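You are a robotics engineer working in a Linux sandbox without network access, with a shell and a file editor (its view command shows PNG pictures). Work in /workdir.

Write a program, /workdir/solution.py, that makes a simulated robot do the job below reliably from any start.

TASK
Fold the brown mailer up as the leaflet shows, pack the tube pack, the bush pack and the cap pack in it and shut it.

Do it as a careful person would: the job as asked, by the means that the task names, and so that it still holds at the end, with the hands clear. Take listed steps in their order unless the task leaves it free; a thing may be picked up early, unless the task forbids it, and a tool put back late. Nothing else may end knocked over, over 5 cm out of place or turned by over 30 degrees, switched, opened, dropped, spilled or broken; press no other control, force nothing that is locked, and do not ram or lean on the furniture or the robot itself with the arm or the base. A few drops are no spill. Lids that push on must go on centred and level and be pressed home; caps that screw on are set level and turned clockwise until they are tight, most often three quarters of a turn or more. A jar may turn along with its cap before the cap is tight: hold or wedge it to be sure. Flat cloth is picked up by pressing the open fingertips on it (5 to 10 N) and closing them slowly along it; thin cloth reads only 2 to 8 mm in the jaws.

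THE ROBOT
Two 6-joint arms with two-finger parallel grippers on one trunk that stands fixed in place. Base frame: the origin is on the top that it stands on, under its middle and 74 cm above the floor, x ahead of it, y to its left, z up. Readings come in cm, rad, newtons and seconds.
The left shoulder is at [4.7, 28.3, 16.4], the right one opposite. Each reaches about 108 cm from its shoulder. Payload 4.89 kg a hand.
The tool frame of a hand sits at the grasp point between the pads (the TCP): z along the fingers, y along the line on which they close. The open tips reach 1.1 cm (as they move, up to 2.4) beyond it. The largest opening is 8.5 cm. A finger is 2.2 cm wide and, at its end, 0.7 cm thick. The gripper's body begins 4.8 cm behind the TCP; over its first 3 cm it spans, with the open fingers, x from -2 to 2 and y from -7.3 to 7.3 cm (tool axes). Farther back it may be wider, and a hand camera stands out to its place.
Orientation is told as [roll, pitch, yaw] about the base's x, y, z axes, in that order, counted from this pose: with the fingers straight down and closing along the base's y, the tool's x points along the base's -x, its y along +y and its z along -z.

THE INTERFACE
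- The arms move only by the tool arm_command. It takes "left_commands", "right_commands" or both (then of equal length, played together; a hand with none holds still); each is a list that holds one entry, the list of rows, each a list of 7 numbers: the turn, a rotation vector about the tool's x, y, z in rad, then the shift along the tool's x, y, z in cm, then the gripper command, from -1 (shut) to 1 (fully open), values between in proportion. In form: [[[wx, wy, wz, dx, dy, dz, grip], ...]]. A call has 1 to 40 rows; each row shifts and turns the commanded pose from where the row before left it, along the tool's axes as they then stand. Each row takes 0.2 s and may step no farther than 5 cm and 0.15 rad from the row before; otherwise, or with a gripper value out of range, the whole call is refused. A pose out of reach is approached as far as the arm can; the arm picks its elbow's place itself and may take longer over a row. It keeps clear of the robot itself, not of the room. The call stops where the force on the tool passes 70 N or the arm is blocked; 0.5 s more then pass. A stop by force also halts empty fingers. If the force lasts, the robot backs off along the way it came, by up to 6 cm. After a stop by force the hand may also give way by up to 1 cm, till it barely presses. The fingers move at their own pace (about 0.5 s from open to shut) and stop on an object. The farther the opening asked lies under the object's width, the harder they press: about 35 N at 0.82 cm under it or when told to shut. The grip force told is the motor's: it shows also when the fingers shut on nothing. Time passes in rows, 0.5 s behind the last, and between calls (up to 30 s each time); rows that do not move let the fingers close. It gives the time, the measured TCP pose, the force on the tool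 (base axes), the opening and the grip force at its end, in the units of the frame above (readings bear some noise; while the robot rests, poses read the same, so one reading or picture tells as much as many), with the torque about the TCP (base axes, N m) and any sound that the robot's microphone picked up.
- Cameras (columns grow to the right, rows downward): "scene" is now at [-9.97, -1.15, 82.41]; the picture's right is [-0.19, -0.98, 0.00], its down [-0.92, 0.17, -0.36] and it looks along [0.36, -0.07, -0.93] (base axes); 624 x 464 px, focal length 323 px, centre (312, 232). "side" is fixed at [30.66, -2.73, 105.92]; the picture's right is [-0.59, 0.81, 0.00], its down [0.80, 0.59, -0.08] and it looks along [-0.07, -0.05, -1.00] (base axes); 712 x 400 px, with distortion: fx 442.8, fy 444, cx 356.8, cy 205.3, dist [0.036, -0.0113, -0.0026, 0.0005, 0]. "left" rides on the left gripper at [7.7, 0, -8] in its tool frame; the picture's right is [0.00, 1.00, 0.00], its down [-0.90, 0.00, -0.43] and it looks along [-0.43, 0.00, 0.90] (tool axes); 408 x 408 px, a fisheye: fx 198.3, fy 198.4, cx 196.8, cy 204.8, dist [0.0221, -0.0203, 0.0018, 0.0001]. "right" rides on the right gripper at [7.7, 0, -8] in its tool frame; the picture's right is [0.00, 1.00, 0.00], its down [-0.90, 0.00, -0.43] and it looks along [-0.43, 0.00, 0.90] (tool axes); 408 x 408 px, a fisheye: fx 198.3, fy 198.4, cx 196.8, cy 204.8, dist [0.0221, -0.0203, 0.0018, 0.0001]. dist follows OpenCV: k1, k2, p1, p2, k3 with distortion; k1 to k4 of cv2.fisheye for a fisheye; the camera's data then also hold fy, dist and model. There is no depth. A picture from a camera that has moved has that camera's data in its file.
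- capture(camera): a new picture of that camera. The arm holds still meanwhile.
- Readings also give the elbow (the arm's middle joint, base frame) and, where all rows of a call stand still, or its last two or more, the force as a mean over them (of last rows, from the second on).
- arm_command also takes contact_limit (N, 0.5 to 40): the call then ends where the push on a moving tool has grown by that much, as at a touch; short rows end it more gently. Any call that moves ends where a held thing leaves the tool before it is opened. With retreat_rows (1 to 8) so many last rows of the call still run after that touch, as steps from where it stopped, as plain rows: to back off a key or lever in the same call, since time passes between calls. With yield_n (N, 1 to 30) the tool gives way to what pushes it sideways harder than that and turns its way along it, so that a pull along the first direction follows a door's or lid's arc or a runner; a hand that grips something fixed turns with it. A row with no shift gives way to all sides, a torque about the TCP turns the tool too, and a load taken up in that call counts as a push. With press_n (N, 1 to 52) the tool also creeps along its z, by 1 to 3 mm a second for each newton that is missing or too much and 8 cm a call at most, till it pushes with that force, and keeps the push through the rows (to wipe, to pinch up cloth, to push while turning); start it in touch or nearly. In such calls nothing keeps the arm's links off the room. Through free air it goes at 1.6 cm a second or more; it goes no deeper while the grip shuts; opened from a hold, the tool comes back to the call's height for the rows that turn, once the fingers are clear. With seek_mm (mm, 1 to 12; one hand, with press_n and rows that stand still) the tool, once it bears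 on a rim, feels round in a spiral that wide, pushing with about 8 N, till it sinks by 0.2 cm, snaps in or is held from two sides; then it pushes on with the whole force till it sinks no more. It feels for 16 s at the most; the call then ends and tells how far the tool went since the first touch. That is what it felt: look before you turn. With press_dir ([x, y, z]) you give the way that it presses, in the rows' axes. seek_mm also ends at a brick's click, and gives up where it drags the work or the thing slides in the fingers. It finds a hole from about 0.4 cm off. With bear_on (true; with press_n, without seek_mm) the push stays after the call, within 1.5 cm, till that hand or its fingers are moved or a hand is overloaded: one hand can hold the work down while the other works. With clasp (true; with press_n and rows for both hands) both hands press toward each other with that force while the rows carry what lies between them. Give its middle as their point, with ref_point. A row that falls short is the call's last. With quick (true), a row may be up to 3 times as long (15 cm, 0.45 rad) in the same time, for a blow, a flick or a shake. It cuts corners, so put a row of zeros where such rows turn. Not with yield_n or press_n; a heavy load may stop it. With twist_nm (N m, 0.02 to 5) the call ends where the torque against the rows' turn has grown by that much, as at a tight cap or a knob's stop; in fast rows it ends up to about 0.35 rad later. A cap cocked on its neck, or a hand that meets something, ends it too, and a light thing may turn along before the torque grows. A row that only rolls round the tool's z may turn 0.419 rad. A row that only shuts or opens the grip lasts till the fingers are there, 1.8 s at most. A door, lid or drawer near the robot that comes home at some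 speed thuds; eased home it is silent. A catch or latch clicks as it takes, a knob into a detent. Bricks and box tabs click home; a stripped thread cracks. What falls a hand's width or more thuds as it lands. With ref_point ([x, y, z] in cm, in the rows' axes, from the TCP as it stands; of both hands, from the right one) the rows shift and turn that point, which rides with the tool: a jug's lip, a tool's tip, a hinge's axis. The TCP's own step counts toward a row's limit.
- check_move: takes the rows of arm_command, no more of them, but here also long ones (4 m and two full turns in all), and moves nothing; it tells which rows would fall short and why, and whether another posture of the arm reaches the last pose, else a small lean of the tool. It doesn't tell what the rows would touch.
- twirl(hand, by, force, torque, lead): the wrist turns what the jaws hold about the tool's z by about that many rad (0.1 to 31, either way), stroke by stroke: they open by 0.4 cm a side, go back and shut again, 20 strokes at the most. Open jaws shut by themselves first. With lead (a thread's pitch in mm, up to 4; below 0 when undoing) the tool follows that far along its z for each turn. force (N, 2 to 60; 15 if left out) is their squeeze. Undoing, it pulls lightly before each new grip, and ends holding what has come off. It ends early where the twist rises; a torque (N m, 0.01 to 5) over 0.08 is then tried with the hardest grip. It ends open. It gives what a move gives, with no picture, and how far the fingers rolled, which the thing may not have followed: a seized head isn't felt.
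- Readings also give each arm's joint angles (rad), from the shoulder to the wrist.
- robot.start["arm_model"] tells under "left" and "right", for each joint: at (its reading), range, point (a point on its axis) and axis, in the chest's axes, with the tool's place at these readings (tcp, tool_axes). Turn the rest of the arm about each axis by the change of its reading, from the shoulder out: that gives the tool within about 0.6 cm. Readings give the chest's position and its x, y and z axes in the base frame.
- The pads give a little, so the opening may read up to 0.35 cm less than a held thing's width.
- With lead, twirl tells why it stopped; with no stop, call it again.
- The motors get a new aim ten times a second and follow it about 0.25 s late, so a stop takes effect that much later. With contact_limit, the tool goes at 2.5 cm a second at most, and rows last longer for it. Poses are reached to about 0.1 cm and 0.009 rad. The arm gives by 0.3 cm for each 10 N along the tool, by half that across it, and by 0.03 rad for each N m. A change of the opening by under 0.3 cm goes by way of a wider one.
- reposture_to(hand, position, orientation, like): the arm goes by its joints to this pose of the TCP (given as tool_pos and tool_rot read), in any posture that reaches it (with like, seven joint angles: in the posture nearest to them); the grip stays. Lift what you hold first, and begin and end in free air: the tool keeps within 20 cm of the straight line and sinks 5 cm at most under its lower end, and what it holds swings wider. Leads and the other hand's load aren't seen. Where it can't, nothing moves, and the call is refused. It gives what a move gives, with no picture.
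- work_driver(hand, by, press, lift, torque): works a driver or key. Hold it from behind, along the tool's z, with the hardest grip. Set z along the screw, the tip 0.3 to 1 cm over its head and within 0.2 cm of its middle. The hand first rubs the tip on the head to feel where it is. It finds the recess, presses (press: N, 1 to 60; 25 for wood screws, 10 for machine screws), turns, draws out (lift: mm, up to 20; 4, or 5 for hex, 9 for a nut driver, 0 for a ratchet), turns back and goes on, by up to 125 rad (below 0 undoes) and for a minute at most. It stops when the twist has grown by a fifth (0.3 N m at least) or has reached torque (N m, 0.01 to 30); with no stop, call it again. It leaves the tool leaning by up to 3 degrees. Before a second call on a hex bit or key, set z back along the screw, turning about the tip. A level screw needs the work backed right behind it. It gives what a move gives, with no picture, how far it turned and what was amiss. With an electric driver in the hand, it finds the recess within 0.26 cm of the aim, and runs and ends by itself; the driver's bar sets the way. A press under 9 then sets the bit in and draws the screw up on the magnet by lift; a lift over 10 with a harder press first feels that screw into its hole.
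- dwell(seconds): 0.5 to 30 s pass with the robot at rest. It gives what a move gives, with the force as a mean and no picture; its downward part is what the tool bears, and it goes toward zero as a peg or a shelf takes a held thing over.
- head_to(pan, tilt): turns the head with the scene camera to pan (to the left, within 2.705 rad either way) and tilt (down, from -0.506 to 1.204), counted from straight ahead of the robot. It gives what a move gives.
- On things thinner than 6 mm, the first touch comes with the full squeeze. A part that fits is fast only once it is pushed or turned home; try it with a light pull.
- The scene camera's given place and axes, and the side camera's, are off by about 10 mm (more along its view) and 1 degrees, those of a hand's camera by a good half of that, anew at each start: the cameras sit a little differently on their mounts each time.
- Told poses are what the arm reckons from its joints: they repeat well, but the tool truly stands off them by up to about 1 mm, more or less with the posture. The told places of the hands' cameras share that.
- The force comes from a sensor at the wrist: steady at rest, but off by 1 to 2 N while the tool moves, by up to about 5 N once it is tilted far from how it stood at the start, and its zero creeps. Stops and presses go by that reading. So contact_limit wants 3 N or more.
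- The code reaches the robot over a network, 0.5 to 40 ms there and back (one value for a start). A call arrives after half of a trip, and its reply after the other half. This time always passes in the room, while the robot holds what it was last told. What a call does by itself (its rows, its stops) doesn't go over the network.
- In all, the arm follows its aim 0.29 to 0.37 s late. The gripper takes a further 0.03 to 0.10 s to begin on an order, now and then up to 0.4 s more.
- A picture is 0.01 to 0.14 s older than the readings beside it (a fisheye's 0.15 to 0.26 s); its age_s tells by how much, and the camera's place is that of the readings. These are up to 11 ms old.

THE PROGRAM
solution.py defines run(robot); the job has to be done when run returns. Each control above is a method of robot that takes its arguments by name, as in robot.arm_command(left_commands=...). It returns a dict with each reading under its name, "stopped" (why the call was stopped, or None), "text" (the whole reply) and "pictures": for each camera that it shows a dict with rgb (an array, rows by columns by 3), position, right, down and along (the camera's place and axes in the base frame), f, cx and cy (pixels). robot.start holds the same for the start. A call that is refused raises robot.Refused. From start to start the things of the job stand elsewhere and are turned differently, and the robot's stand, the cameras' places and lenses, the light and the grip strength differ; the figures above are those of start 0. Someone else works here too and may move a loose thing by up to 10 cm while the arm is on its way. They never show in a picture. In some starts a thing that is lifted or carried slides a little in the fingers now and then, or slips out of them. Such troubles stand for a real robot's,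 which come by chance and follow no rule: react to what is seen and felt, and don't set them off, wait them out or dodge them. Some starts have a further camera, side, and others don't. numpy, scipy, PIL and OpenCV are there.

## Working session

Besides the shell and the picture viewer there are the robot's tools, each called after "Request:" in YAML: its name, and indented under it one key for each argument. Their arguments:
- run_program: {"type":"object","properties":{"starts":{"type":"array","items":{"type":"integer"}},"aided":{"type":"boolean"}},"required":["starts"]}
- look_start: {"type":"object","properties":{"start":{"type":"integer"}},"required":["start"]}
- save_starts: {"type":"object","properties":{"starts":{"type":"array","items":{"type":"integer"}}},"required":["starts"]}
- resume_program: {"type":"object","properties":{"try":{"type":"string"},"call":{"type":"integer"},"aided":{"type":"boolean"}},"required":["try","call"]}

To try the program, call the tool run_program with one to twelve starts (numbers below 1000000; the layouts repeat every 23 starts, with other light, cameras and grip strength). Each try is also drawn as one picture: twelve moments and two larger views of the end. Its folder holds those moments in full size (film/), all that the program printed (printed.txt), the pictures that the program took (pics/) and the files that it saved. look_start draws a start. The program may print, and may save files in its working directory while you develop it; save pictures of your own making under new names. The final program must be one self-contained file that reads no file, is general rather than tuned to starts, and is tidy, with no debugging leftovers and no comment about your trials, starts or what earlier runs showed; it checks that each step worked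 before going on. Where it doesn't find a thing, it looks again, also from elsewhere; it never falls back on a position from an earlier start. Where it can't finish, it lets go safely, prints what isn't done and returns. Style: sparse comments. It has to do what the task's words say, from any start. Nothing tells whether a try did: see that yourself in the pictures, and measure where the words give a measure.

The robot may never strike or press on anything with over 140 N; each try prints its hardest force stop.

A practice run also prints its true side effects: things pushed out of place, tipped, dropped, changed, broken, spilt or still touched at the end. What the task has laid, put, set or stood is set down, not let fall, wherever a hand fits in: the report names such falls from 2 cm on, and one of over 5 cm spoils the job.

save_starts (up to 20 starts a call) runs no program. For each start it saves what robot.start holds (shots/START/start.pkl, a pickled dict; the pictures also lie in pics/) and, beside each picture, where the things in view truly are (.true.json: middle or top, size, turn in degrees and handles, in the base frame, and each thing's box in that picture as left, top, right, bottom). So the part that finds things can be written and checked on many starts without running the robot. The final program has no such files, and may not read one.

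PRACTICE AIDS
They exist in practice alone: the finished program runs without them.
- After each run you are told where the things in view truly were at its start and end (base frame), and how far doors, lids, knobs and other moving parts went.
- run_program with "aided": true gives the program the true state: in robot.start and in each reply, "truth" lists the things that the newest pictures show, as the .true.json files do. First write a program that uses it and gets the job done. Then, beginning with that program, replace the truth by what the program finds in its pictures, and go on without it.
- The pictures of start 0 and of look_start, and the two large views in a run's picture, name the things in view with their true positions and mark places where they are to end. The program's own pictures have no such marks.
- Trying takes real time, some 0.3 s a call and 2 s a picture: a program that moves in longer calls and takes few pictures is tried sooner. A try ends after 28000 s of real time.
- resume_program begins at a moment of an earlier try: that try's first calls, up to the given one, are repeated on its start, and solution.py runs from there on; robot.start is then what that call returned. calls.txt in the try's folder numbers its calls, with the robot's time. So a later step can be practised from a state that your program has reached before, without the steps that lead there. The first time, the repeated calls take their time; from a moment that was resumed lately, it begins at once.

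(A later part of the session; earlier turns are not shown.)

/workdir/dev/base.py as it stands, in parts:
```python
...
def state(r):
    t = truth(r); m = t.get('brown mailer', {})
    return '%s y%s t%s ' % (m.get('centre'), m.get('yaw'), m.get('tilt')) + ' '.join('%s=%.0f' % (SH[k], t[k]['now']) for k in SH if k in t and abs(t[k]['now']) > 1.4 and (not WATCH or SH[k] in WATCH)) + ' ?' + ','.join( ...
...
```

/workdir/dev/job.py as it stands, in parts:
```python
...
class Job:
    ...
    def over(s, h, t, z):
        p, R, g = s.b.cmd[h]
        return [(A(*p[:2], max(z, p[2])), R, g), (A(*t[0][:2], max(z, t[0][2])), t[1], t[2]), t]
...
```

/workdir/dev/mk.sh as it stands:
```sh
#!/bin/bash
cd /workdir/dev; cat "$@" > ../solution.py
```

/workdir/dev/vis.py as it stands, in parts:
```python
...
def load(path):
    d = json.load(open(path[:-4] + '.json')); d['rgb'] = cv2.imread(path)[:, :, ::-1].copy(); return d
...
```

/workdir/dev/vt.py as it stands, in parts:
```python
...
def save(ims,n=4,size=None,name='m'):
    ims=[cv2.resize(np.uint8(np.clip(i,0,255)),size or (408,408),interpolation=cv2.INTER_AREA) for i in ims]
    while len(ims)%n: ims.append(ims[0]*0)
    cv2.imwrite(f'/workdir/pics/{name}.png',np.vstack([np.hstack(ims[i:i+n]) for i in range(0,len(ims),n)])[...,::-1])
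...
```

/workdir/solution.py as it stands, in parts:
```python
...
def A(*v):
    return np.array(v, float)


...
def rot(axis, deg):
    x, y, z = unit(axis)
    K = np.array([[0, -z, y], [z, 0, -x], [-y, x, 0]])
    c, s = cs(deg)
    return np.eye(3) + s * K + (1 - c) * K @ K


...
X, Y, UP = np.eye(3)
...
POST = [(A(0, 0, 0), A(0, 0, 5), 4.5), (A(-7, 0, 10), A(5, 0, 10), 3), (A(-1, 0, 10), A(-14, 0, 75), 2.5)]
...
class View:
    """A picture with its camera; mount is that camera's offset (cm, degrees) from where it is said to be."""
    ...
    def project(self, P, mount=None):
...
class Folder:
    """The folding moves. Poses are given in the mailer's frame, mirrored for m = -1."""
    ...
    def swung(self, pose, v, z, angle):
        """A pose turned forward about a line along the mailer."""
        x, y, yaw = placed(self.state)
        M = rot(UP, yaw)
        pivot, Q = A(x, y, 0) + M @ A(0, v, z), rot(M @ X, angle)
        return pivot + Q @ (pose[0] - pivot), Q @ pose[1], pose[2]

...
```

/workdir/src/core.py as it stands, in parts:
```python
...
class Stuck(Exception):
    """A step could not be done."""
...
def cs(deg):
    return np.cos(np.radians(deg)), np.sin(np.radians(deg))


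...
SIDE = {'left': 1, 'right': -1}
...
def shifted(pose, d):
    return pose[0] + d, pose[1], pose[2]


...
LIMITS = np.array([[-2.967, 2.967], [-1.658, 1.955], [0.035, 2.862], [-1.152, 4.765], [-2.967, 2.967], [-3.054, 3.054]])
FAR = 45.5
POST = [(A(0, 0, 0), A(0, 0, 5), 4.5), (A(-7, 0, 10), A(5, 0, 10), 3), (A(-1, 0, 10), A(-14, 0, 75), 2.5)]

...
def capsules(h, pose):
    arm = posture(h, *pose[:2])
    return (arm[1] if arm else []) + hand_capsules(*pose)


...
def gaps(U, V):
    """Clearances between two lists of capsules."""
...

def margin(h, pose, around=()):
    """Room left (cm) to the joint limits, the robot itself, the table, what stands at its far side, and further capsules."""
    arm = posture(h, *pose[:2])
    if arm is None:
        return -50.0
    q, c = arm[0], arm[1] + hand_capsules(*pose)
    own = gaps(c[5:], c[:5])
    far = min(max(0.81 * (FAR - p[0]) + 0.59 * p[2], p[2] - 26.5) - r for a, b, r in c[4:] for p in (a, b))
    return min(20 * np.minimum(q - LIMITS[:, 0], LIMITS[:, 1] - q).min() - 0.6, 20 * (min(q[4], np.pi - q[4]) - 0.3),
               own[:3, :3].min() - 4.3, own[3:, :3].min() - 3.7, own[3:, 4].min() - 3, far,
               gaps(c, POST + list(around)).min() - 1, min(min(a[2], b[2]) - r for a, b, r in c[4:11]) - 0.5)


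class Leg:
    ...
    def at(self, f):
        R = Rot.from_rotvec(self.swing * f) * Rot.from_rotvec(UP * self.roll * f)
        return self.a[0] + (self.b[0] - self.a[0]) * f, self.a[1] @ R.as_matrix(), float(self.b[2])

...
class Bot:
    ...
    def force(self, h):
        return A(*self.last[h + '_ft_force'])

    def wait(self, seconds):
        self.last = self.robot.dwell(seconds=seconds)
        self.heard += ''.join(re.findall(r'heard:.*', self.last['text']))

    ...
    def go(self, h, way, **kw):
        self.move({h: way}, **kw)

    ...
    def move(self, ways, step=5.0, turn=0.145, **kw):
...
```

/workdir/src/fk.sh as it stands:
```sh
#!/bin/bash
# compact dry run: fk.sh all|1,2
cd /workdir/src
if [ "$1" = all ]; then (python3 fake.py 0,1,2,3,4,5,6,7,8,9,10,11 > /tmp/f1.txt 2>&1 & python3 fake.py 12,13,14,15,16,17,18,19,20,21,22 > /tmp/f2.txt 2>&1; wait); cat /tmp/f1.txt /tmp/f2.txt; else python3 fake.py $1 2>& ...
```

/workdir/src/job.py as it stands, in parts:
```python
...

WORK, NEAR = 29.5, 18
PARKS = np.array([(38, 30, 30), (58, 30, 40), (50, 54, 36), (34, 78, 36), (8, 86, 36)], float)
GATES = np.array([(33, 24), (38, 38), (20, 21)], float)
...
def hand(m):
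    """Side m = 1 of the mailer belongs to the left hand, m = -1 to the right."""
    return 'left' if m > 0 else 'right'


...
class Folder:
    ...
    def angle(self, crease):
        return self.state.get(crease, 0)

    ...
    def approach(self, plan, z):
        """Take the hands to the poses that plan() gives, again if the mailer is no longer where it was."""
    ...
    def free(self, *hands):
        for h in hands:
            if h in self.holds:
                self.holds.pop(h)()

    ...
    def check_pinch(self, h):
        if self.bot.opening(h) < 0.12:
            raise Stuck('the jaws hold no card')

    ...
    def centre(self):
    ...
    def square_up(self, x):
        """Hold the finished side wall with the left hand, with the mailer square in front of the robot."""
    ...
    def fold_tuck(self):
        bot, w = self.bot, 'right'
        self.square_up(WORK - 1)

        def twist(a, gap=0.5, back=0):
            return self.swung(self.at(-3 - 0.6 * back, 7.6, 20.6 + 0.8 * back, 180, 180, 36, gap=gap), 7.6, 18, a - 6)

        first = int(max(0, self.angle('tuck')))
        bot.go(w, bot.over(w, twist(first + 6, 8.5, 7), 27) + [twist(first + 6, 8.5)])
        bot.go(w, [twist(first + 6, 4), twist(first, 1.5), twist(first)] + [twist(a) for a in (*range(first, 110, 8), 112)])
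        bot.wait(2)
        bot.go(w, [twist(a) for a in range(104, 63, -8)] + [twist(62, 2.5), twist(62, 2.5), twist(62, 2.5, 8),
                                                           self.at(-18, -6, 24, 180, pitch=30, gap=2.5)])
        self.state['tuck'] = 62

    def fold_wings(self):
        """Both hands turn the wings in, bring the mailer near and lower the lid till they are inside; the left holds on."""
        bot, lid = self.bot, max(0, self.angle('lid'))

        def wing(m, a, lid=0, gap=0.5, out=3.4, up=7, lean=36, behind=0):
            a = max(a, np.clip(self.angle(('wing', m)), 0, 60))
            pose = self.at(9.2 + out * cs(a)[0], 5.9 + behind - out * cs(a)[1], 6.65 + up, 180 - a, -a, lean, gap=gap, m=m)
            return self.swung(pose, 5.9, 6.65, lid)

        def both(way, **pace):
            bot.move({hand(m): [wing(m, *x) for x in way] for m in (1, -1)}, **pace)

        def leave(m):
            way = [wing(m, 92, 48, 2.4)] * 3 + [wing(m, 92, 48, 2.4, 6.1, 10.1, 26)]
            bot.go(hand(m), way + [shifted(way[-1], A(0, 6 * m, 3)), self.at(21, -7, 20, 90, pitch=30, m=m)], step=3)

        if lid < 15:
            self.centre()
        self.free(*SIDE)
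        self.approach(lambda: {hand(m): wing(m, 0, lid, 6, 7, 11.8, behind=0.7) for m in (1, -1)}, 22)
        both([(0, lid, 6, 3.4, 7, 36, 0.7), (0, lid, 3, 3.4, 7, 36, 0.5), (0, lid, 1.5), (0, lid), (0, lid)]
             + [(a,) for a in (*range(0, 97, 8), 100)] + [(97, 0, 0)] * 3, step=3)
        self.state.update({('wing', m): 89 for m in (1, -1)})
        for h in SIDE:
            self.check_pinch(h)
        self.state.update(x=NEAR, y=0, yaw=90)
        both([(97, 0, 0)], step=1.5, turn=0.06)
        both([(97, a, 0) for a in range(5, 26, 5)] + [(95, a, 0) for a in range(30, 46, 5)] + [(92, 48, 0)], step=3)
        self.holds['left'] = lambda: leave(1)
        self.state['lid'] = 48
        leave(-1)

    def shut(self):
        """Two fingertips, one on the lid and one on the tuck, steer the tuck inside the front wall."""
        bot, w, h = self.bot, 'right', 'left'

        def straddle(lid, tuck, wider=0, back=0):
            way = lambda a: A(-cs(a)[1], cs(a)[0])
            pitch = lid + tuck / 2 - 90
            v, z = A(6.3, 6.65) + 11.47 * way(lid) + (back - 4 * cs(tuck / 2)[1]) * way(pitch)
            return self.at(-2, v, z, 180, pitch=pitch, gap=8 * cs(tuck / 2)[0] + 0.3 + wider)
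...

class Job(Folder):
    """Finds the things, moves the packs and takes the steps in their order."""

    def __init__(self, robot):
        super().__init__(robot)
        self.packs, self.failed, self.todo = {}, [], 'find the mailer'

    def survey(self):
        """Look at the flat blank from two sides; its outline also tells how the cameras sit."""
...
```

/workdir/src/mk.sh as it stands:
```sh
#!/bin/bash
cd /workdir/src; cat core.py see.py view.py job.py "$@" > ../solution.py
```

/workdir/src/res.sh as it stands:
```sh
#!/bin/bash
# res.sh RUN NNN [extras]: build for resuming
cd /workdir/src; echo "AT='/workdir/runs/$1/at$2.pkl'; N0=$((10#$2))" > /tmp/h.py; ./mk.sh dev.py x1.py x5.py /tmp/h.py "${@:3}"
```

Request:
resume_program:
  try: "054_start239"
  call: 420
  aided: true

```text
start 239: the program ran to its end; ended at 743 s after 33 calls; force stops 0; side effects: none; picture: runs/056_start239/film.png
truly, at the start (base frame, cm): brown mailer middle [20.9, 6.8, 0.2], turned -125.0 degrees; tube pack middle [25.8, 37.5, 0.9], turned -92.0 degrees; brown mailer inside top [21.2, 6.5, 0.3], turned -125.0 degrees; bush pack middle [9.9, -20.8, 0.9], turned -33.0 degrees; cap pack middle [17.2, -33.4, 0.9], turned 121.0 degrees; leaflet middle [55.8, 9.5, 13.3], turned -75.0 degrees; supply carton middle [63.5, -41.0, 5.0], turned -94.0 degrees; brown mailer left inner wall middle [32.9, 23.7, 0.2], turned to 0.0 degrees (shut 90.0, open 0.0); brown mailer left wall top middle [30.8, 20.8, 0.2], turned to 0.0 degrees (shut 90.0, open 0.0); brown mailer left back ear middle [35.6, 11.9, 0.2], turned to 0.0 degrees (shut 90.0, open 0.0); brown mailer left outer wall middle [28.8, 17.9, 0.2], turned to -0.0 degrees (shut 90.0, open 0.0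); brown mailer left lid wing middle [42.5, 5.7, 0.2], turned to 0.0 degrees (shut 90.0, open 0.0); brown mailer tuck flap middle [42.8, -8.7, 0.2], turned to -0.0 degrees (shut 90.0, open 0.0); brown mailer left front ear middle [20.8, 22.3, 0.2], turned to -0.0 degrees (shut 90.0, open 0.0); brown mailer back wall middle [28.4, 1.5, 0.2], turned to -0.0 degrees (shut 90.0, open 0.0); brown mailer lid middle [35.7, -3.7, 0.2], turned to -0.0 degrees (shut 90.0, open 0.0)
truly, at the end (base frame, cm): brown mailer middle [19.2, -0.1, 0.2], turned 90.0 degrees; brown mailer inside top [18.8, -0.1, 0.3], turned 90.0 degrees; bush pack middle [20.3, 4.2, 1.2], turned -88.0 degrees; cap pack middle [20.5, -4.4, 1.2], turned 89.0 degrees; leaflet middle [58.3, 10.5, 13.3], turned -80.0 degrees; brown mailer left wall top middle [19.2, -10.2, 6.7], turned to 88.3 degrees (shut 90.0, open 0.0); brown mailer right wall top middle [19.2, 9.9, 6.7], turned to 85.7 degrees (shut 90.0, open 0.0); brown mailer left front ear middle [22.8, -10.2, 3.5], turned to 89.5 degrees (shut 90.0, open 0.0); brown mailer right front ear middle [22.8, 9.9, 3.5], turned to 89.5 degrees (shut 90.0, open 0.0); supply carton middle [63.5, -41.0, 5.0], turned -94.0 degrees; brown mailer left outer wall middle [19.2, -10.5, 3.4], turned to 89.5 degrees (shut 90.0, open 0.0); brown mailer right outer wall middle [19.2, 10.2, 3.4], turned to 89.6 degrees (shut 90.0, open 0.0); brown mailer left lid wing middle [18.6, -9.4, 4.2], turned to 89.0 degrees (shut 90.0, open 0.0); brown mailer right inner wall middle [19.2, 9.5, 3.5], turned to 93.9 degrees (shut 90.0, open 0.0); brown mailer left inner wall middle [19.2, -9.8, 3.5], turned to 91.1 degrees (shut 90.0, open 0.0); brown mailer right lid wing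 middle [18.6, 9.1, 4.2], turned to 88.8 degrees (shut 90.0, open 0.0)
truly, parts that move: brown mailer left inner wall turns from 90 (shut) to 0 (open) degrees: 0 at the start, 0 to 91.1 on the way, 91.1 at the end; brown mailer left wall top turns from 90 (shut) to 0 (open) degrees: 0 at the start, 0 to 89.2 on the way, 88.3 at the end; brown mailer left back ear turns from 90 (shut) to 0 (open) degrees: 0 at the start, 0 to 89.5 on the way, 89.5 at the end; brown mailer left outer wall turns from 90 (shut) to 0 (open) degrees: -0 at the start, -0 to 89.5 on the way, 89.5 at the end; brown mailer left lid wing turns from 90 (shut) to 0 (open) degrees: 0 at the start, 0 to 100.3 on the way, 89 at the end; brown mailer tuck flap turns from 90 (shut) to 0 (open) degrees: -0 at the start, -0 to 107.5 on the way, 84.3 at the end; brown mailer left front ear turns from 90 (shut) to 0 (open) degrees: -0 at the start, -0 to 89.5 on the way, 89.5 at the end; brown mailer back wall turns from 90 (shut) to 0 (open) degrees: -0 at the start, -0 to 85.8 on the way, 85.8 at the end
```

```bash
cd /workdir/src; cat ../runs/056_start239/log.txt | cut -c1-170; grep -o 'leaflet[^;]*' ../runs/054_start239/*.txt | head
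```

```text
== fold the wings in and shut the lid try 0 #420 t=673
#421 withdraw+3 l @28.3,0.1,89 FR=84 BA=84 TU=59 O+=90 T+=87 I+=93 T-=89 I-=90   
#422 fold_wings+19 l r BE-=90 O-=90   
#426 look 0 q0.84 err 0.01,-0.06,0.2   FE+=90 FE-=90 
#427 fold_wings+20 l op0.28 r e-0.2,0.0,-0.1 op0.28 @29.1,-0.4,86 LI=5 W+=94 W-=100   
#428 fold_wings+26 l op0.28 r op0.28 @18.9,-0.4,88   
#429 fold_wings+27 l e0.1,-0.1,0.3 F2,-1,9 op0.32 r op0.32 W+=90 W-=94   
#430 leave+2 r @18.9,-0.1,90 LI=54 W-=88   
#431 shut+22 r   
#435 look 1 q0.92 err 0.16,0.03,-0.0   
#436 shut+22 r   
#440 look 2 q0.92 err 0.17,0.02,-0.0   
#441 gently+1 r TU=65   
   MARGIN leave+2 left 1 15 0.1 [22.9  9.   9. ]
#442 leave+2 l   
#443 shut+25 l   
#444 gently+1 r F-4,0,4 @19.2,-0.1,90 LI=71 TU=93   
#445 gently+1 r F-0,-0,4 LI=94 TU=84   
#447 shut+31 r   
#448 shut+32 r l   
#452 look 3 q0.90 err 0.12,-0.04,0.2  ?LI=98 ?W+=90 ?W-=90 
#453 park+6 l r   
DONE t=743
real 175
```

View /workdir/runs/056_start239/film.png

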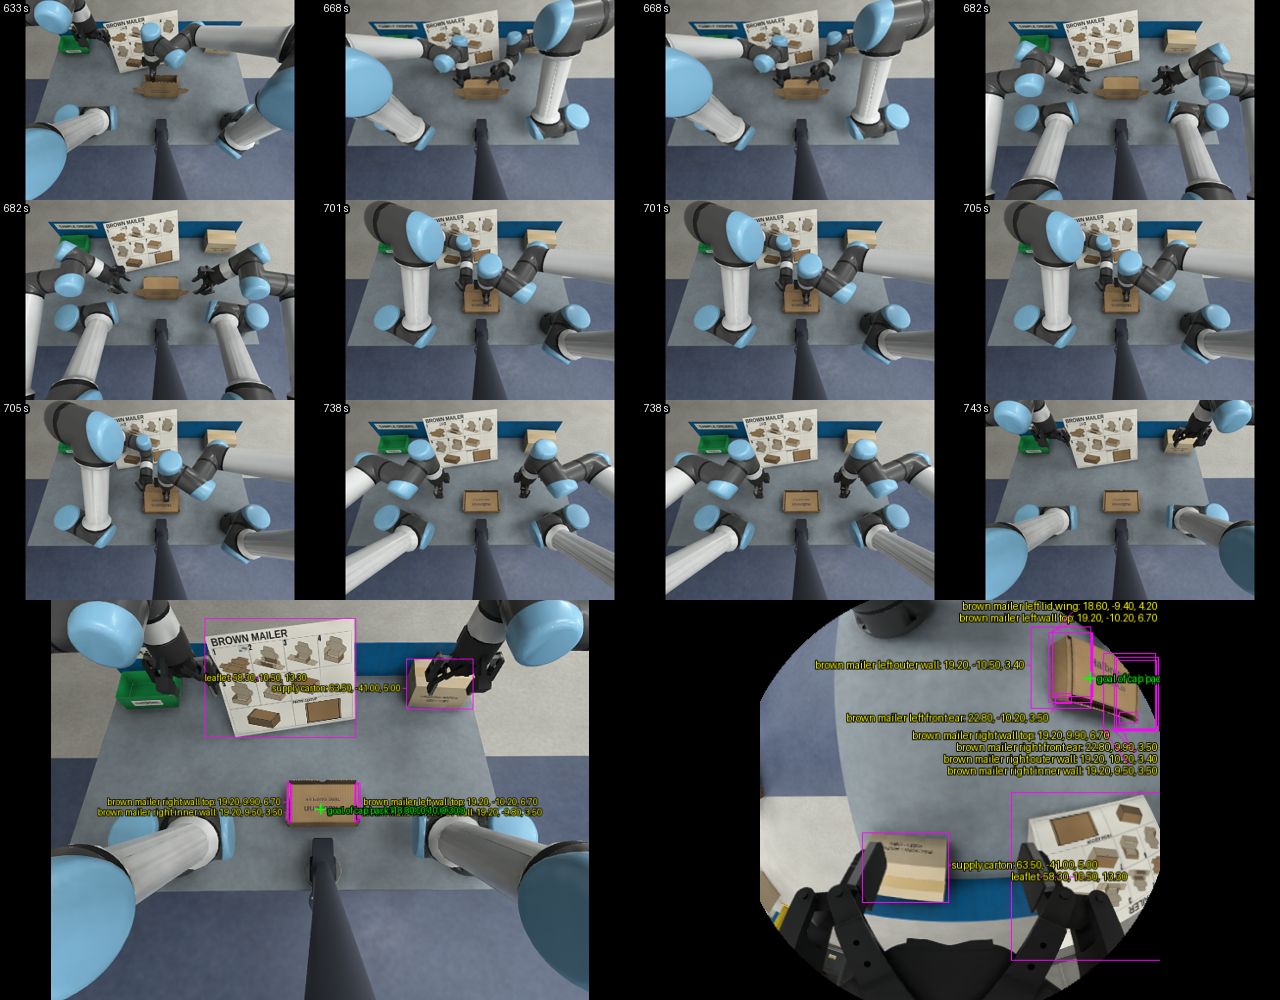

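```bash
cd /workdir; python3 - <<'EOF'
import json,glob
for n in range(23):
    for k in (n,n+23,n+46):
        T=[t for f in glob.glob(f'shots/{k}/pics/*.true.json') for t in json.load(open(f))['things'] if t['name']=='leaflet']
        if T:
            t=T[0]; print(n,k,{a:b for a,b in t.items() if a not in('name','box')}); break
    else: print(n,None)
EOF
```

```text
0 None
1 None
2 None
3 None
4 None
5 None
6 None
7 None
8 None
9 9 {'centre': [55.8, 9.5, 13.3], 'size': [42.0, 19.3, 26.5], 'yaw': -75.0, 'tilt': 0, 'foot_top_z': [0.0, 26.5]}
10 None
11 None
12 None
13 None
14 None
15 None
16 None
17 None
18 18 {'centre': [59.3, 13.3, 13.3], 'size': [42.0, 19.3, 26.5], 'yaw': -90.0, 'tilt': 0, 'foot_top_z': [0.0, 26.5]}
19 None
20 20 {'centre': [57.0, 14.0, 13.3], 'size': [42.0, 19.3, 26.5], 'yaw': -94.0, 'tilt': 0, 'foot_top_z': [0.0, 26.5]}
21 None
22 None
```

```bash
cd /workdir; cat > dev/k4.py <<'EOF'
exec(open('/workdir/solution.py').read().split('# ---- development')[0])
import pickle,json,glob
from PIL import Image,ImageDraw
ims=[]
for n in (9,18,20):
    st=pickle.load(open(f'shots/{n}/start.pkl','rb'))
    t=[t for f in glob.glob(f'shots/{n}/pics/*.true.json') for t in json.load(open(f))['things'] if t['name']=='leaflet'][0]
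    M=rot(UP,t['yaw']); c=A(*t['centre'])
    C=np.array([c+M@A(a*21,b*9.65,d*13.25) for a in(-1,1) for b in(-1,1) for d in(-1,1)])
    for cam in ('scene','left'):
        v=View(cam,st['pictures'][cam],np.zeros(6),POST)
        im=Image.fromarray(st['pictures'][cam]['rgb']); d=ImageDraw.Draw(im); q=v.project(C)
        for i,p in enumerate(q): d.ellipse([p[0]-2,p[1]-2,p[0]+2,p[1]+2],fill='red' if i%4==0 else 'cyan' if i%4==3 else 'yellow')
        if cam=='scene': ims.append(im.crop((112,0,512,250)))
W=Image.new('RGB',(1200,250))
for i,im in enumerate(ims): W.paste(im,(400*i,0))
W.save('pics/m.png')
EOF
python3 dev/k4.py
```

```text
(no output)
```

View /workdir/pics/m.png

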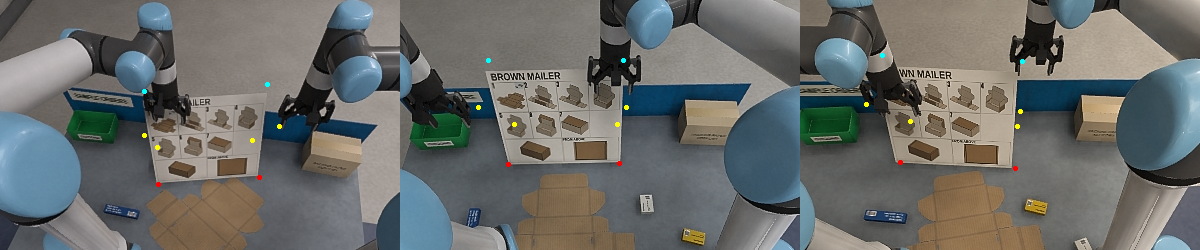

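```bash
cd /workdir/src; python3 - <<'EOF'
s=open('core.py').read()
s=s.replace("FAR = 45.5\n","")
s=s.replace("""    far = min(max(0.81 * (FAR - p[0]) + 0.59 * p[2], p[2] - 26.5) - r for a, b, r in c[4:] for p in (a, b))
""","""    far = min(beyond(*p) - r for a, b, r in c[4:] for p in (a, b))
""")
s=s.replace('''def margin(h, pose, around=()):
    """Room left (cm) to the joint limits, the robot itself, the table, what stands at its far side, and further capsules."""''','''def beyond(x, y, z):
    """Distance to the space at the far side of the table in which a leaflet may lean."""
    return max(0.89 * (46 - 0.27 * min(max(abs(y) - 8, 0), 20) - x) + 0.46 * z, z - 26.5)


def margin(h, pose, around=()):
    """Room left (cm) to the joint limits, the robot itself, the table and its far side, and further capsules."""''')
open('core.py','w').write(s)
EOF
./mk.sh; cat > ../dev/k2.py <<'EOF'
exec(open('/workdir/solution.py').read())
F=Folder.__new__(Folder)
def tw(m,lid,a,out,up,lean,gap=0.5):
    return F.swung(F.at(9.2+out*cs(a)[0],5.9-out*cs(a)[1],6.65+up,180-a,-a,lean,gap=gap,m=m),5.9,6.65,lid)
def leaf(h,pose,c=(55.8,9.5),yaw=-75):
    M=rot(UP,yaw); P=[A(*c,0)+M@A(a,-9.65+13.6*f,26.5*f) for a in np.arange(-21,21.1,1) for f in np.linspace(0,1,30)]
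    g=gaps(capsules(h,pose),[(p,p,0) for p in P]).min(1); return round(g.min(),1),int(g.argmin())
for Xc in (18,16.5):
  F.state=dict(x=Xc,y=0,yaw=90)
  for lid,out,up,lean in ((48,3.4,7,36),(48,6.1,10.1,26),(46,3.8,7.2,28),(46,3.8,7.2,24),(46,3.8,7.2,20),(46,6,10.3,15),(44,3.8,7.2,24)):
    P={m:tw(m,lid,92,out,up,lean) for m in (1,-1)}
    print(Xc,lid,out,up,lean,'margin',round(margin('left',P[1]),1),'true',leaf('left',P[1]),leaf('right',P[-1]),'shifted',leaf('left',shifted(P[1],A(0,6,3))))
EOF
python3 ../dev/k2.py
```

```text
18 48 3.4 7 36 margin -2.2 true (np.float64(-1.7), 5) (np.float64(3.6), 7) shifted (np.float64(-0.5), 5)
18 48 6.1 10.1 26 margin -1.5 true (np.float64(-1.0), 5) (np.float64(3.2), 7) shifted (np.float64(-0.7), 7)
18 46 3.8 7.2 28 margin 1.5 true (np.float64(1.9), 5) (np.float64(6.5), 7) shifted (np.float64(2.5), 7)
18 46 3.8 7.2 24 margin 3.2 true (np.float64(3.5), 5) (np.float64(7.9), 7) shifted (np.float64(3.9), 7)
18 46 3.8 7.2 20 margin 4.8 true (np.float64(5.1), 5) (np.float64(9.4), 7) shifted (np.float64(5.4), 7)
18 46 6 10.3 15 margin 4.2 true (np.float64(4.4), 7) (np.float64(8.4), 7) shifted (np.float64(4.4), 7)
18 44 3.8 7.2 24 margin 4.2 true (np.float64(4.5), 5) (np.float64(8.8), 7) shifted (np.float64(4.8), 7)
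16.5 48 3.4 7 36 margin -1.0 true (np.float64(-0.6), 5) (np.float64(4.9), 7) shifted (np.float64(0.7), 5)
16.5 48 6.1 10.1 26 margin -0.3 true (np.float64(0.1), 5) (np.float64(4.5), 7) shifted (np.float64(0.6), 7)
16.5 46 3.8 7.2 28 margin 2.7 true (np.float64(3.0), 5) (np.float64(7.8), 7) shifted (np.float64(3.8), 7)
16.5 46 3.8 7.2 24 margin 4.3 true (np.float64(4.6), 5) (np.float64(9.2), 7) shifted (np.float64(5.2), 7)
16.5 46 3.8 7.2 20 margin 6.0 true (np.float64(6.2), 5) (np.float64(10.7), 7) shifted (np.float64(6.7), 7)
16.5 46 6 10.3 15 margin 5.5 true (np.float64(5.7), 7) (np.float64(9.7), 7) shifted (np.float64(5.7), 7)
16.5 44 3.8 7.2 24 margin 5.4 true (np.float64(5.6), 5) (np.float64(10.1), 7) shifted (np.float64(6.1), 7)
```

```bash
cd /workdir/src; python3 - <<'EOF'
s=open('job.py').read()
a=s.index('        def wing(m, a, lid=0')
b=s.index('    def shut(self):')
new='''        def wing(m, a, lid=0, gap=0.5, lean=36, back=0, behind=0):
            a, out = max(a, np.clip(self.angle(('wing', m)), 0, 60)), 3.7 + 0.6 * back
            pose = self.at(9.2 + out * cs(a)[0], 5.9 + behind - out * cs(a)[1], 13.8 + 0.8 * back, 180 - a, -a, lean, gap=gap, m=m)
            return self.swung(pose, 5.9, 6.65, lid)

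        def both(way, **pace):
            bot.move({hand(m): [wing(m, *x) for x in way] for m in (1, -1)}, **pace)

        def leave(m):
            way = [wing(m, 92, 46, 2.4, 24)] * 3 + [wing(m, 92, 46, 2.4, 17, 3.8)]
            bot.go(hand(m), way + [shifted(way[-1], A(0, 4 * m, 4)), self.at(21, -7, 20, 90, pitch=30, m=m)], step=3)

        if lid < 15:
            self.centre()
        self.free(*SIDE)
        self.approach(lambda: {hand(m): wing(m, 0, lid, 6, 36, 6, 0.7) for m in (1, -1)}, 22)
        both([(0, lid, 6, 36, 0, 0.7), (0, lid, 3, 36, 0, 0.5), (0, lid, 1.5), (0, lid), (0, lid)]
             + [(a,) for a in (*range(0, 97, 8), 100)] + [(97, 0, 0.5, 24)] + [(97, 0, 0, 24)] * 3, step=3)
        self.state.update({('wing', m): 89 for m in (1, -1)})
        for h in SIDE:
            self.check_pinch(h)
        self.state.update(x=NEAR, y=0, yaw=90)
        both([(97, 0, 0, 24)], step=1.5, turn=0.06)
        both([(np.interp(a, [25, 40, 46], [97, 95, 92]), a, 0, 24) for a in range(6, 47, 5)], step=3)
        self.holds['left'] = lambda: leave(1)
        self.state['lid'] = 48
        leave(-1)

'''
s=s[:a]+new+s[b:]
s=s.replace("WORK, NEAR = 29.5, 18\n","WORK, NEAR = 29.5, 17.5\n")
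open('job.py','w').write(s)
EOF
./mk.sh dev.py x1.py; ./fk.sh all; ./res.sh 054_start239 420
```

```text
 | 0: lift+14 left -0.9; raise_flat+20 left -0.9; fold_tuck+9 right -3.7; fold_tuck+11 right -3.7; t=529 | 1: STUCK the arms would meet; FAILED raise the front wall; t=14 | 2: t=528 | 3: t=507 | 4: t=506 | 5: t=550 | 6: t=522 | 7: t=521 | 8: t=557 | 9: t=605 | 10: lower+4 right -1.0; release+2 right -1.0; t=543 | 11: t=540 | 12: t=502 | 13: t=495 | 14: plan tube 20,-38,-66 None 0.7s; t=499 | 15: lift+6 left -1.5; lift+7 left -2.0; lift+13 left -0.8; lift+13 left -0.4; grab+2 left -0.6; t=500 | 16: t=541 | 17: t=499 | 18: t=581 | 19: t=503 | 20: t=589 | 21: t=508 | 22: t=517 | 
```

Request:
resume_program:
  try: "054_start239"
  call: 420
  aided: true

```text
start 239: the program ran to its end; ended at 899 s after 123 calls; force stops 0; side effects: none; picture: runs/057_start239/film.png
truly, at the start (base frame, cm): brown mailer middle [20.9, 6.8, 0.2], turned -125.0 degrees; tube pack middle [25.8, 37.5, 0.9], turned -92.0 degrees; brown mailer inside top [21.2, 6.5, 0.3], turned -125.0 degrees; bush pack middle [9.9, -20.8, 0.9], turned -33.0 degrees; cap pack middle [17.2, -33.4, 0.9], turned 121.0 degrees; leaflet middle [55.8, 9.5, 13.3], turned -75.0 degrees; supply carton middle [63.5, -41.0, 5.0], turned -94.0 degrees; brown mailer left inner wall middle [32.9, 23.7, 0.2], turned to 0.0 degrees (shut 90.0, open 0.0); brown mailer left wall top middle [30.8, 20.8, 0.2], turned to 0.0 degrees (shut 90.0, open 0.0); brown mailer left back ear middle [35.6, 11.9, 0.2], turned to 0.0 degrees (shut 90.0, open 0.0); brown mailer left outer wall middle [28.8, 17.9, 0.2], turned to -0.0 degrees (shut 90.0, open 0.0); brown mailer left lid wing middle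 [42.5, 5.7, 0.2], turned to 0.0 degrees (shut 90.0, open 0.0); brown mailer tuck flap middle [42.8, -8.7, 0.2], turned to -0.0 degrees (shut 90.0, open 0.0); brown mailer left front ear middle [20.8, 22.3, 0.2], turned to -0.0 degrees (shut 90.0, open 0.0); brown mailer back wall middle [28.4, 1.5, 0.2], turned to -0.0 degrees (shut 90.0, open 0.0); brown mailer lid middle [35.7, -3.7, 0.2], turned to -0.0 degrees (shut 90.0, open 0.0)
truly, at the end (base frame, cm): brown mailer middle [17.5, 0.2, 0.2], turned 90.0 degrees; brown mailer inside top [17.1, 0.2, 0.3], turned 90.0 degrees; leaflet middle [55.9, 9.5, 13.3], turned -75.0 degrees; brown mailer right wall top middle [17.5, 10.3, 6.7], turned to 85.8 degrees (shut 90.0, open 0.0); brown mailer left wall top middle [17.6, -9.8, 6.7], turned to 88.4 degrees (shut 90.0, open 0.0); brown mailer right front ear middle [21.1, 10.3, 3.5], turned to 89.5 degrees (shut 90.0, open 0.0); brown mailer left front ear middle [21.2, -9.8, 3.5], turned to 89.5 degrees (shut 90.0, open 0.0); supply carton middle [63.5, -41.0, 5.0], turned -94.0 degrees; brown mailer right outer wall middle [17.5, 10.6, 3.4], turned to 89.6 degrees (shut 90.0, open 0.0); brown mailer right lid wing middle [17.5, 9.5, 4.1], turned to 89.0 degrees (shut 90.0, open 0.0); brown mailer left outer wall middle [17.6, -10.1, 3.4], turned to 89.6 degrees (shut 90.0, open 0.0); brown mailer left lid wing middle [17.6, -9.0, 4.2], turned to 89.0 degrees (shut 90.0, open 0.0); brown mailer right inner wall middle [17.5, 9.9, 3.5], turned to 93.6 degrees (shut 90.0, open 0.0); brown mailer left inner wall middle [17.6, -9.4, 3.5], turned to 90.9 degrees (shut 90.0, open 0.0); brown mailer front wall middle [23.8, 0.3, 3.4], turned to 84.1 degrees (shut 90.0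, open 0.0); brown mailer tuck flap middle [23.2, 0.3, 3.6], turned to 89.6 degrees (shut 90.0, open 0.0)
truly, parts that move: brown mailer left inner wall turns from 90 (shut) to 0 (open) degrees: 0 at the start, 0 to 90.9 on the way, 90.9 at the end; brown mailer left wall top turns from 90 (shut) to 0 (open) degrees: 0 at the start, 0 to 89.2 on the way, 88.4 at the end; brown mailer left back ear turns from 90 (shut) to 0 (open) degrees: 0 at the start, 0 to 89.5 on the way, 89.5 at the end; brown mailer left outer wall turns from 90 (shut) to 0 (open) degrees: -0 at the start, -0 to 89.6 on the way, 89.6 at the end; brown mailer left lid wing turns from 90 (shut) to 0 (open) degrees: 0 at the start, 0 to 97.9 on the way, 89 at the end; brown mailer tuck flap turns from 90 (shut) to 0 (open) degrees: -0 at the start, -0 to 99.6 on the way, 89.6 at the end; brown mailer left front ear turns from 90 (shut) to 0 (open) degrees: -0 at the start, -0 to 89.5 on the way, 89.5 at the end; brown mailer back wall turns from 90 (shut) to 0 (open) degrees: -0 at the start, -0 to 91.2 on the way, 91.2 at the end
```

```bash
cd /workdir/src; cat ../runs/057_start239/log.txt | cut -c1-170
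```

```text
== fold the wings in and shut the lid try 0 #420 t=673
#421 withdraw+3 l @28.3,0.1,89 FR=84 BA=84 TU=59 BE+=90 O+=90 T+=87 I+=93 T-=89   
#422 fold_wings+19 l e-0.1,0.2,-0.3 r BE-=90 O-=90   
#426 look 0 q0.82 err 0.01,-0.06,0.2   FE+=90 FE-=90 I-=90 
#427 fold_wings+20 l F-1,-3,-1 op0.32 r F-2,2,5 op0.32 @29.5,-0.2,88 W+=96 W-=98   
#428 fold_wings+26 l op0.32 r F2,-0,5 op0.32 @19.1,-0.1,90   
#429 fold_wings+27 l F-1,-4,5 op0.32 r F4,2,7 op0.32 @18.6,-0.1,89 W+=91 W-=92   
#430 leave+2 r LI=49 W-=88   
#431 shut+22 r   
#435 look 1 q0.92 err 0.09,-0.00,0.1   
#436 shut+22 r   
#440 look 2 q0.93 err 0.08,-0.01,0.3   
   STOP stopped in row 7 (right hand): the force on the tool changed by as much as was asked; the 
#441 gently+1 r F-5,-3,15 op7.20 @18.6,0.0,91 TU=62   
   STUCK the lid is jammed
#442 withdraw+3 r e0.0,-0.0,-0.5 TU=59   
#443 leave+2 l LI=26 W+=79 W-=74   
#444 park+6 l r   
#448 look 3 q0.82 err 0.13,-0.03,-0.6 W- 90/74 ?LI=27 ?W+=85 ?W-=90 
== fold the wings in and shut the lid try 1 #448 t=718
#449 fold_wings+19 l r   
#453 look 4 q0.88 err 0.01,-0.10,-0.3 W- 89/74  
#455 fold_wings+20 l F-1,-2,3 op0.32 r F-0,5,0 op0.36 @18.3,0.0,90 LI=-2 W+=96 W-=94   
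#456 fold_wings+26 l F-0,-4,0 op0.32 r F0,4,1 op0.32 @17.7,-0.1,89 LI=2   
#457 fold_wings+27 l op0.32 r F-0,3,0 op0.32 @17.0,0.0,90 W+=91 W-=91   
#458 leave+2 r LI=41 W-=87   
#459 shut+22 r   
#463 look 5 q0.92 err 0.22,0.05,-0.2   
   STOP stopped in row 6 (right hand): the force on the tool changed by as much as was asked; the 
#464 gently+1 r F-7,1,10 op7.04 @17.4,0.2,92 BA=90 TU=80 W+=94   
   STUCK the lid is jammed
#465 withdraw+3 r e0.1,0.0,-0.3 TU=59   
#466 leave+2 l LI=18 W+=55 W-=55   
#467 park+6 l e-0.3,-0.0,0.1 r   
#471 look 6 q0.81 err 0.10,-0.01,0.0  ?LI=25 ?W+=56 ?W-=56 
== fold the wings in and shut the lid try 2 #471 t=757
#472 fold_wings+19 l r   
#476 look 7 q0.88 err 0.03,-0.07,0.1 TU 50/59  
#477 fold_wings+20 l F-1,-4,-1 op0.32 r F-0,4,0 op0.32 @16.9,0.0,92 LI=4 TU=52 W+=96 W-=96   
#478 fold_wings+26 l F-1,-4,-1 op0.32 r F-0,4,0 op0.28 @17.0,0.0,90   
#479 fold_wings+27 l F-2,-4,-2 op0.32 r F1,5,2 op0.28 W+=91 W-=92   
#480 leave+2 r LI=46 W-=88   
#481 shut+22 r   
#485 look 8 q0.94 err 0.79,0.00,-0.2   
   STOP stopped in row 7 (right hand): the force on the tool changed by as much as was asked; the 
#486 gently+1 r F-3,0,6 op7.04 @17.0,0.3,89 TU=58   
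   STUCK the lid is jammed
#487 withdraw+3 r   
#488 leave+2 l LI=26 W+=83 W-=82   
#489 park+6 l r   
#493 look 9 q0.83 err 0.17,0.03,-0.1 TU 45/58 ?LI=33 ?W+=84 ?W-=85 
== fold the wings in and shut the lid try 3 #493 t=794
#494 fold_wings+19 l r   
#498 look 10 q0.90 err 0.03,-0.05,-0.0 TU 42/58  
#499 fold_wings+20 l F-2,-4,-1 op0.36 r F0,3,-0 op0.32 @15.6,0.2,91 LI=-1 W+=96 W-=94   
#500 fold_wings+26 l F-2,-4,-1 op0.36 r F-1,4,0 op0.32 @16.2,0.2,93   
#501 fold_wings+27 l F-1,-4,-2 op0.32 r F-1,3,3 op0.32 W+=93 W-=89   
#502 leave+2 r LI=39   
#503 shut+22 r   
#507 look 11 q0.92 err 0.98,-0.01,0.4 TU 47/58  
   STOP stopped in row 7 (right hand): the force on the tool changed by as much as was asked; the 
#508 gently+1 r F-6,-1,7 op6.96 @17.1,0.6,95 LI=41 TU=82 W+=97   
   STUCK the lid is jammed
#509 withdraw+3 r @16.3,0.1,91 LI=38 TU=59 W+=93   
#510 leave+2 l LI=16 W+=67 W-=55   
#511 park+6 l e-0.1,-0.2,0.1 r e-0.2,-0.1,0.2   
#515 look 12 q0.81 err 0.19,-0.04,-0.3 LI 26/16 TU 46/59 ?LI=26 ?W+=69 ?W-=56 
== fold the wings in and shut the lid try 4 #515 t=832
#516 fold_wings+19 l r   
#520 look 13 q0.88 err 0.08,-0.11,-0.2 TU 46/59  
#521 fold_wings+20 l op0.44 r op0.28 @16.5,-0.3,91 LI=-10 W+=94 W-=97   
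#522 fold_wings+26 l op0.44 r op0.32 @17.6,-0.2,90   
#523 fold_wings+27 l F-2,-2,1 op0.36 r op0.28 W+=90 W-=92   
#524 leave+2 r LI=36 W-=87   
#525 shut+22 r   
#529 look 14 q0.89 err 0.10,-0.03,-0.4 TU 49/59  
#530 gently+1 r e0.1,0.1,0.5 F-0,1,11 op6.96 @17.9,-0.1,90 LI=41 TU=78   
#532 leave+2 l @17.4,0.2,91 TU=69   
#533 shut+25 l LI=44   
#534 gently+1 r F-2,2,5 LI=65 TU=100   
#535 gently+1 r F0,2,4 LI=89 TU=90   
#537 shut+31 r   
#538 shut+32 r l   
#542 look 15 q0.89 err 0.18,0.04,0.6  ?LI=98 ?W+=90 ?W-=90 
#543 park+6 l r   
DONE t=899
real 403
```

```bash
cd /workdir/src; python3 - <<'EOF'
s=open('job.py').read()
a=s.index('    def fold_wings(self):')
b=s.index('class Job(Folder):')
new='''    def fold_wings(self):
        """Both hands turn the wings in, bring the mailer near and lower the lid till they are inside; the left holds on."""
        bot, first = self.bot, np.clip(self.angle('lid') - 5, -5, 16)

        def wing(m, a, gap=0.5, lid=first, back=0, lean=25):
            a, out = max(a, np.clip(self.angle(('wing', m)), 0, 60)), 4 + 0.5 * back
            pose = self.at(9.2 + out * cs(a)[0], 6.45 - out * cs(a)[1], 13.25 + 0.9 * back, 180 - a, -a, lean, gap=gap, m=m)
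            return self.swung(pose, 6.45, 6.65, lid)

        def both(way, **pace):
            bot.move({hand(m): [wing(m, *x) for x in way] for m in (1, -1)}, **pace)

        def leave(m):
            way = [wing(m, 92, 2.4, 46)] * 3 + [wing(m, 92, 2.4, 46, 4, 17)]
            bot.go(hand(m), way + [shifted(way[-1], A(0, 4 * m, 4)), self.at(21, -7, 20, 90, pitch=30, m=m)], step=3)

        if first < 8:
            self.square_up(MIDWAY)
        self.free(*SIDE)
        self.approach(lambda: {hand(m): wing(m, 0, 6, first, 6) for m in (1, -1)}, 22)
        both([(0, gap) for gap in (6, 3, 1.5, 0.5, 0.5)] + [(a,) for a in (*range(0, 97, 8), 100)] + [(97, 0)] * 3, step=3)
        self.state.update({('wing', m): 89 for m in (1, -1)})
        for h in SIDE:
            self.check_pinch(h)
        self.state.update(x=NEAR, y=0, yaw=90)
        both([(97, 0)], step=1.5, turn=0.06)
        both([(np.interp(lid, [25, 40, 46], [97, 95, 92]), 0, lid) for lid in np.linspace(first, 46, 11)], step=3)
        self.holds['left'] = lambda: leave(1)
        self.state['lid'] = 51
        leave(-1)

    def shut(self):
        """Two fingertips, one on the lid and one on the tuck, steer the tuck inside the front wall."""
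        bot, w, h = self.bot, 'right', 'left'

        def straddle(lid, tuck=66, wider=0):
            way = lambda a: A(-cs(a)[1], cs(a)[0])
            pitch = lid + tuck / 2 - 90
            v, z = A(6.3, 6.65) + 11.47 * way(lid) - 4 * cs(tuck / 2)[1] * way(pitch)
            return self.at(-2, v, z, 180, pitch=pitch, gap=8 * cs(tuck / 2)[0] + 0.3 + wider)

        def press(lid, gap=7.5):
            c, s = cs(lid)
            return self.at(-2, 6.3 - 7.5 * s + 0.15 * c - gap / 2, 6.8 + 7.5 * c + 0.15 * s, 180, gap=gap)

        def gently(way, limit, step=1):
            bot.go(w, way, step=step, turn=0.08, contact_limit=limit)
            if bot.last['stopped']:
                raise Stuck('the lid is jammed')

        if self.angle('lid') < 40:
            self.fold_wings()
        self.approach(lambda: {w: shifted(straddle(32), 4 * UP)}, 24)
        bot.go(w, [straddle(32)])
        bot.go(w, [straddle(a) for a in range(34, 53, 3)], step=0.25, contact_limit=6)
        lid = min(range(32, 53), key=lambda a: np.linalg.norm(straddle(a)[0] - bot.cmd[w][0]))
        self.free(h)
        stop = lambda v, z: self.at(8, v, z, 0, 80, 24)
        bot.go(h, bot.over(h, stop(10, 6), 22) + [stop(8, 4), stop(7.3, 3)], step=4)
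        gently([straddle(*x) for x in ((max(lid, 46), 72), (max(lid, 48), 90), (53, 105), (56, 110), (61, 110), (67, 108))]
               + [press(68, 6), press(70)], 15)
        gently([press(a) for a in (80, 88, 92, 92)], 25, 0.4)
        self.state.update(lid=94, tuck=85)
        self.home = bot.force(w)[2] < 11
        bot.wait(8)
        bot.go(w, [press(a) for a in (88, 80, 60)], step=0.4)
        bot.move({w: [press(40), self.at(-20, -3, 16, 180, gap=8.5)], h: [stop(10, 14), self.at(20, -3, 16, 0, gap=8.5)]})


'''
s=s[:a]+new+s[b:]
s=s.replace("WORK, NEAR = 29.5, 17.5\n","WORK, MIDWAY, NEAR = 29.5, 24, 17.5\n")
s=s.replace("self.square_up(WORK - 1)","self.square_up(MIDWAY)")
open('job.py','w').write(s)
EOF
./mk.sh dev.py x1.py; python3 fake.py 0 v | grep -E 'MARGIN|^==|STUCK' | tail -12;  python3 fake.py 1 v | head -20; python3 fake.py 15 v | grep -E -B1 'MARGIN|STUCK' | cut -c1-100| head -20;  python3 fake.py 0 v | grep -E -B1 'MARGIN|STUCK' | cut -c1-100| head -8; python3 fake.py 10 v | grep -E 'plan|MARGIN|STUCK' | cut -c1-100| head -12
```

```text
== crease an inner wall try 0 #79 t=224
== raise a side wall try 0 #91 t=249
== roll a side wall over the ears try 0 #95 t=262
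== pack the tube pack try 0 #103 t=284
== pack the tube pack try 1 #118 t=318
== push the tube pack to the back try 0 #132 t=353
== pack the bush pack try 0 #137 t=365
== pack the cap pack try 0 #152 t=405
== fold the tuck flap try 0 #166 t=446
   MARGIN fold_tuck+9 right 18 19 -0.1 [20.8 -4.4 16.8]
   MARGIN fold_tuck+11 right 0 17 -0.1 [20.8 -4.4 16.8]
== fold the wings in and shut the lid try 0 #175 t=475
start 1
#1 survey+1 l r @30.1,3.5,100  heard: click, click 
== raise the front wall try 0 #1 t=3
   STUCK the arms would meet
#2 withdraw+3 l  heard: click, click 
#3 withdraw+3 r  heard: click, click 
#4 park+6 l r  heard: click, click 
== raise the front wall try 1 #4 t=9
   STUCK the arms would meet
#5 park+6 l r  heard: click, click 
== raise the front wall try 2 #5 t=10
   STUCK the arms would meet
#6 park+6 l r  heard: click, click 
== raise the front wall try 3 #6 t=11
   STUCK the arms would meet
#7 park+6 l r  heard: click, click 
== raise the front wall try 4 #7 t=12
   STUCK the arms would meet
#8 park+6 l r  heard: click, click 
== raise the front wall try 5 #8 t=13
#19 lift+3 l  heard: click, click 
   MARGIN lift+6 left 2 3 -1.5 [ 43.4 -10.3   3.1]
#20 lift+6 l  heard: click, click 
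   MARGIN lift+7 left 11 24 -2.0 [ 43.4 -10.3   2.1]
#21 lift+7 l  heard: click, click 
   MARGIN lift+13 left 0 6 -0.8 [ 42.2 -10.1   2.1]
#22 lift+13 l  heard: click, click 
   MARGIN lift+13 left 0 6 -0.4 [ 41.7 -10.    2.1]
#23 lift+13 l  heard: click, click 
   MARGIN lift+13 left 0 6 0.0 [41.3 -9.9  2.1]
--
#25 lift+13 l  heard: click, click 
   MARGIN lift+14 left 23 24 -0.9 [34.3 -8.7  7.9]
#26 lift+14 l  heard: click, click 
   MARGIN raise_flat+20 left 0 10 -0.9 [34.3 -8.7  7.9]
   MARGIN raise_flat+20 right 0 10 -0.9 [27.1 -7.9  1.3]
--
== raise the back wall try 0 #27 t=57
   MARGIN grab+2 left 7 16 -0.6 [ 40.9 -10.3  13.6]
   MARGIN grab+2 right 7 16 -0.6 [ 32.1 -18.1  21.6]
start 0
   MARGIN survey+1 right 2 12 0.1 [ 54.  -27.5  28.9]
--
#11 lift+13 l  heard: click, click 
   MARGIN lift+14 left 23 24 -0.9 [32.   3.7  7.9]
#12 lift+14 l  heard: click, click 
   MARGIN raise_flat+20 left 0 10 -0.9 [32.   3.7  7.9]
   MARGIN raise_flat+20 right 0 10 -0.9 [25.   2.5  1.3]
   plan tube 0,-27,123 right c180 t15 a4 goal[29.8, -0.0, -90.0] r0 [0, 0] gate[-3.0, -22.0] 4.0s
   plan bush 21,31,-6 right c0 t-15 a0 goal[31.8, 30.0, -90.0] r0 [0, 1] gate[23.0, 31.0] 0.9s
   plan bush 32,30,-90 left c180 t15 a0 goal[30.6, 4.3, 90.0] r0 [0, 0] gate[32.0, 27.0] 0.5s
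   plan cap 0,29,9 right c270 t-15 a0 goal[31.8, -24.0, -90.0] r4 [0, 3] gate[1.0, 27.0] 9.7s
   MARGIN lower+4 right 15 16 -1.0 [ 31.4 -24.    2. ]
   MARGIN release+2 right 0 7 -1.0 [ 31.4 -24.    2. ]
   plan cap 32,-24,-90 right c0 t-15 a0 goal[30.6, -4.3, -90.0] r0 [0, 0] gate[32.0, -27.0] 0.4s
   MARGIN fold_tuck+9 right 18 19 -0.1 [20.8 -4.4 16.8]
   MARGIN fold_tuck+11 right 0 17 -0.1 [20.8 -4.4 16.8]Traceback (most recent call last):
  File "<string>", line 1600, in run
  File "<string>", line 1653, in main
  File "<string>", line 1517, in run
  File "<string>", line 1507, in fold
  File "<string>", line 1648, in _devstep
  File "<string>", line 1498, in step
  File "<string>", line 1647, in act
  File "<string>", line 1507, in <lambda>
  File "<string>", line 863, in raise_front
  File "<string>", line 764, in raise_flat
  File "<string>", line 692, in approach
  File "<string>", line 243, in move
  File "<string>", line 1631, in _devstuck
  File "<string>", line 1551, in log
BrokenPipeError: [Errno 32] Broken pipe

During handling of the above exception, another exception occurred:

Traceback (most recent call last):
  File "/workdir/src/fake.py", line 51, in <module>
    print('start',n); f=Fake(int(n)); run(f); print('time',round(f.t))
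                                      ~~~^^^
  File "<string>", line 1601, in run
  File "<string>", line 1551, in log
BrokenPipeError: [Errno 32] Broken pipe
Exception ignored on flushing sys.stdout:
BrokenPipeError: [Errno 32] Broken pipe
```

```bash
cd /workdir/src; python3 - <<'EOF'
s=open('core.py').read()
s=s.replace("20 * (min(q[4], np.pi - q[4]) - 0.3),\n               own[:3, :3].min() - 4.3, own[3:, :3].min() - 3.7, own[3:, 4].min() - 3, far,","20 * (min(q[4], np.pi - q[4]) - 0.3),\n               own[:3, :3].min() - 4.3, own[3:, :3].min() - 3.7, own[3:, 4].min() - 3, max(far, 0.15 * far),")
open('core.py','w').write(s)
EOF
sed -i 's/WORK, MIDWAY, NEAR = 29.5, 24, 17.5/WORK, MIDWAY, NEAR = 29.5, 23, 17.5/' job.py
./mk.sh dev.py x1.py; ./fk.sh all; python3 fake.py 9 v > /tmp/o.txt; grep -E 'MARGIN|STUCK' /tmp/o.txt | cut -c1-100; wc -l core.py see.py view.py job.py; ./res.sh 054_start239 398
```

```text
 | 0: lift+14 left -0.9; raise_flat+20 left -0.9; t=533 | 1: lift+7 left -0.3; t=492 | 2: t=532 | 3: t=511 | 4: t=510 | 5: t=554 | 6: t=526 | 7: t=525 | 8: t=561 | 9: t=609 | 10: lower+4 right -1.0; release+2 right -1.0; t=547 | 11: t=543 | 12: t=506 | 13: t=498 | 14: plan tube 20,-38,-66 None 0.5s; t=503 | 15: grab+2 left -0.6; t=504 | 16: t=545 | 17: t=503 | 18: t=585 | 19: t=507 | 20: t=593 | 21: t=512 | 22: t=520 | 
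  270 core.py
   87 see.py
  233 view.py
  955 job.py
 1545 total
```

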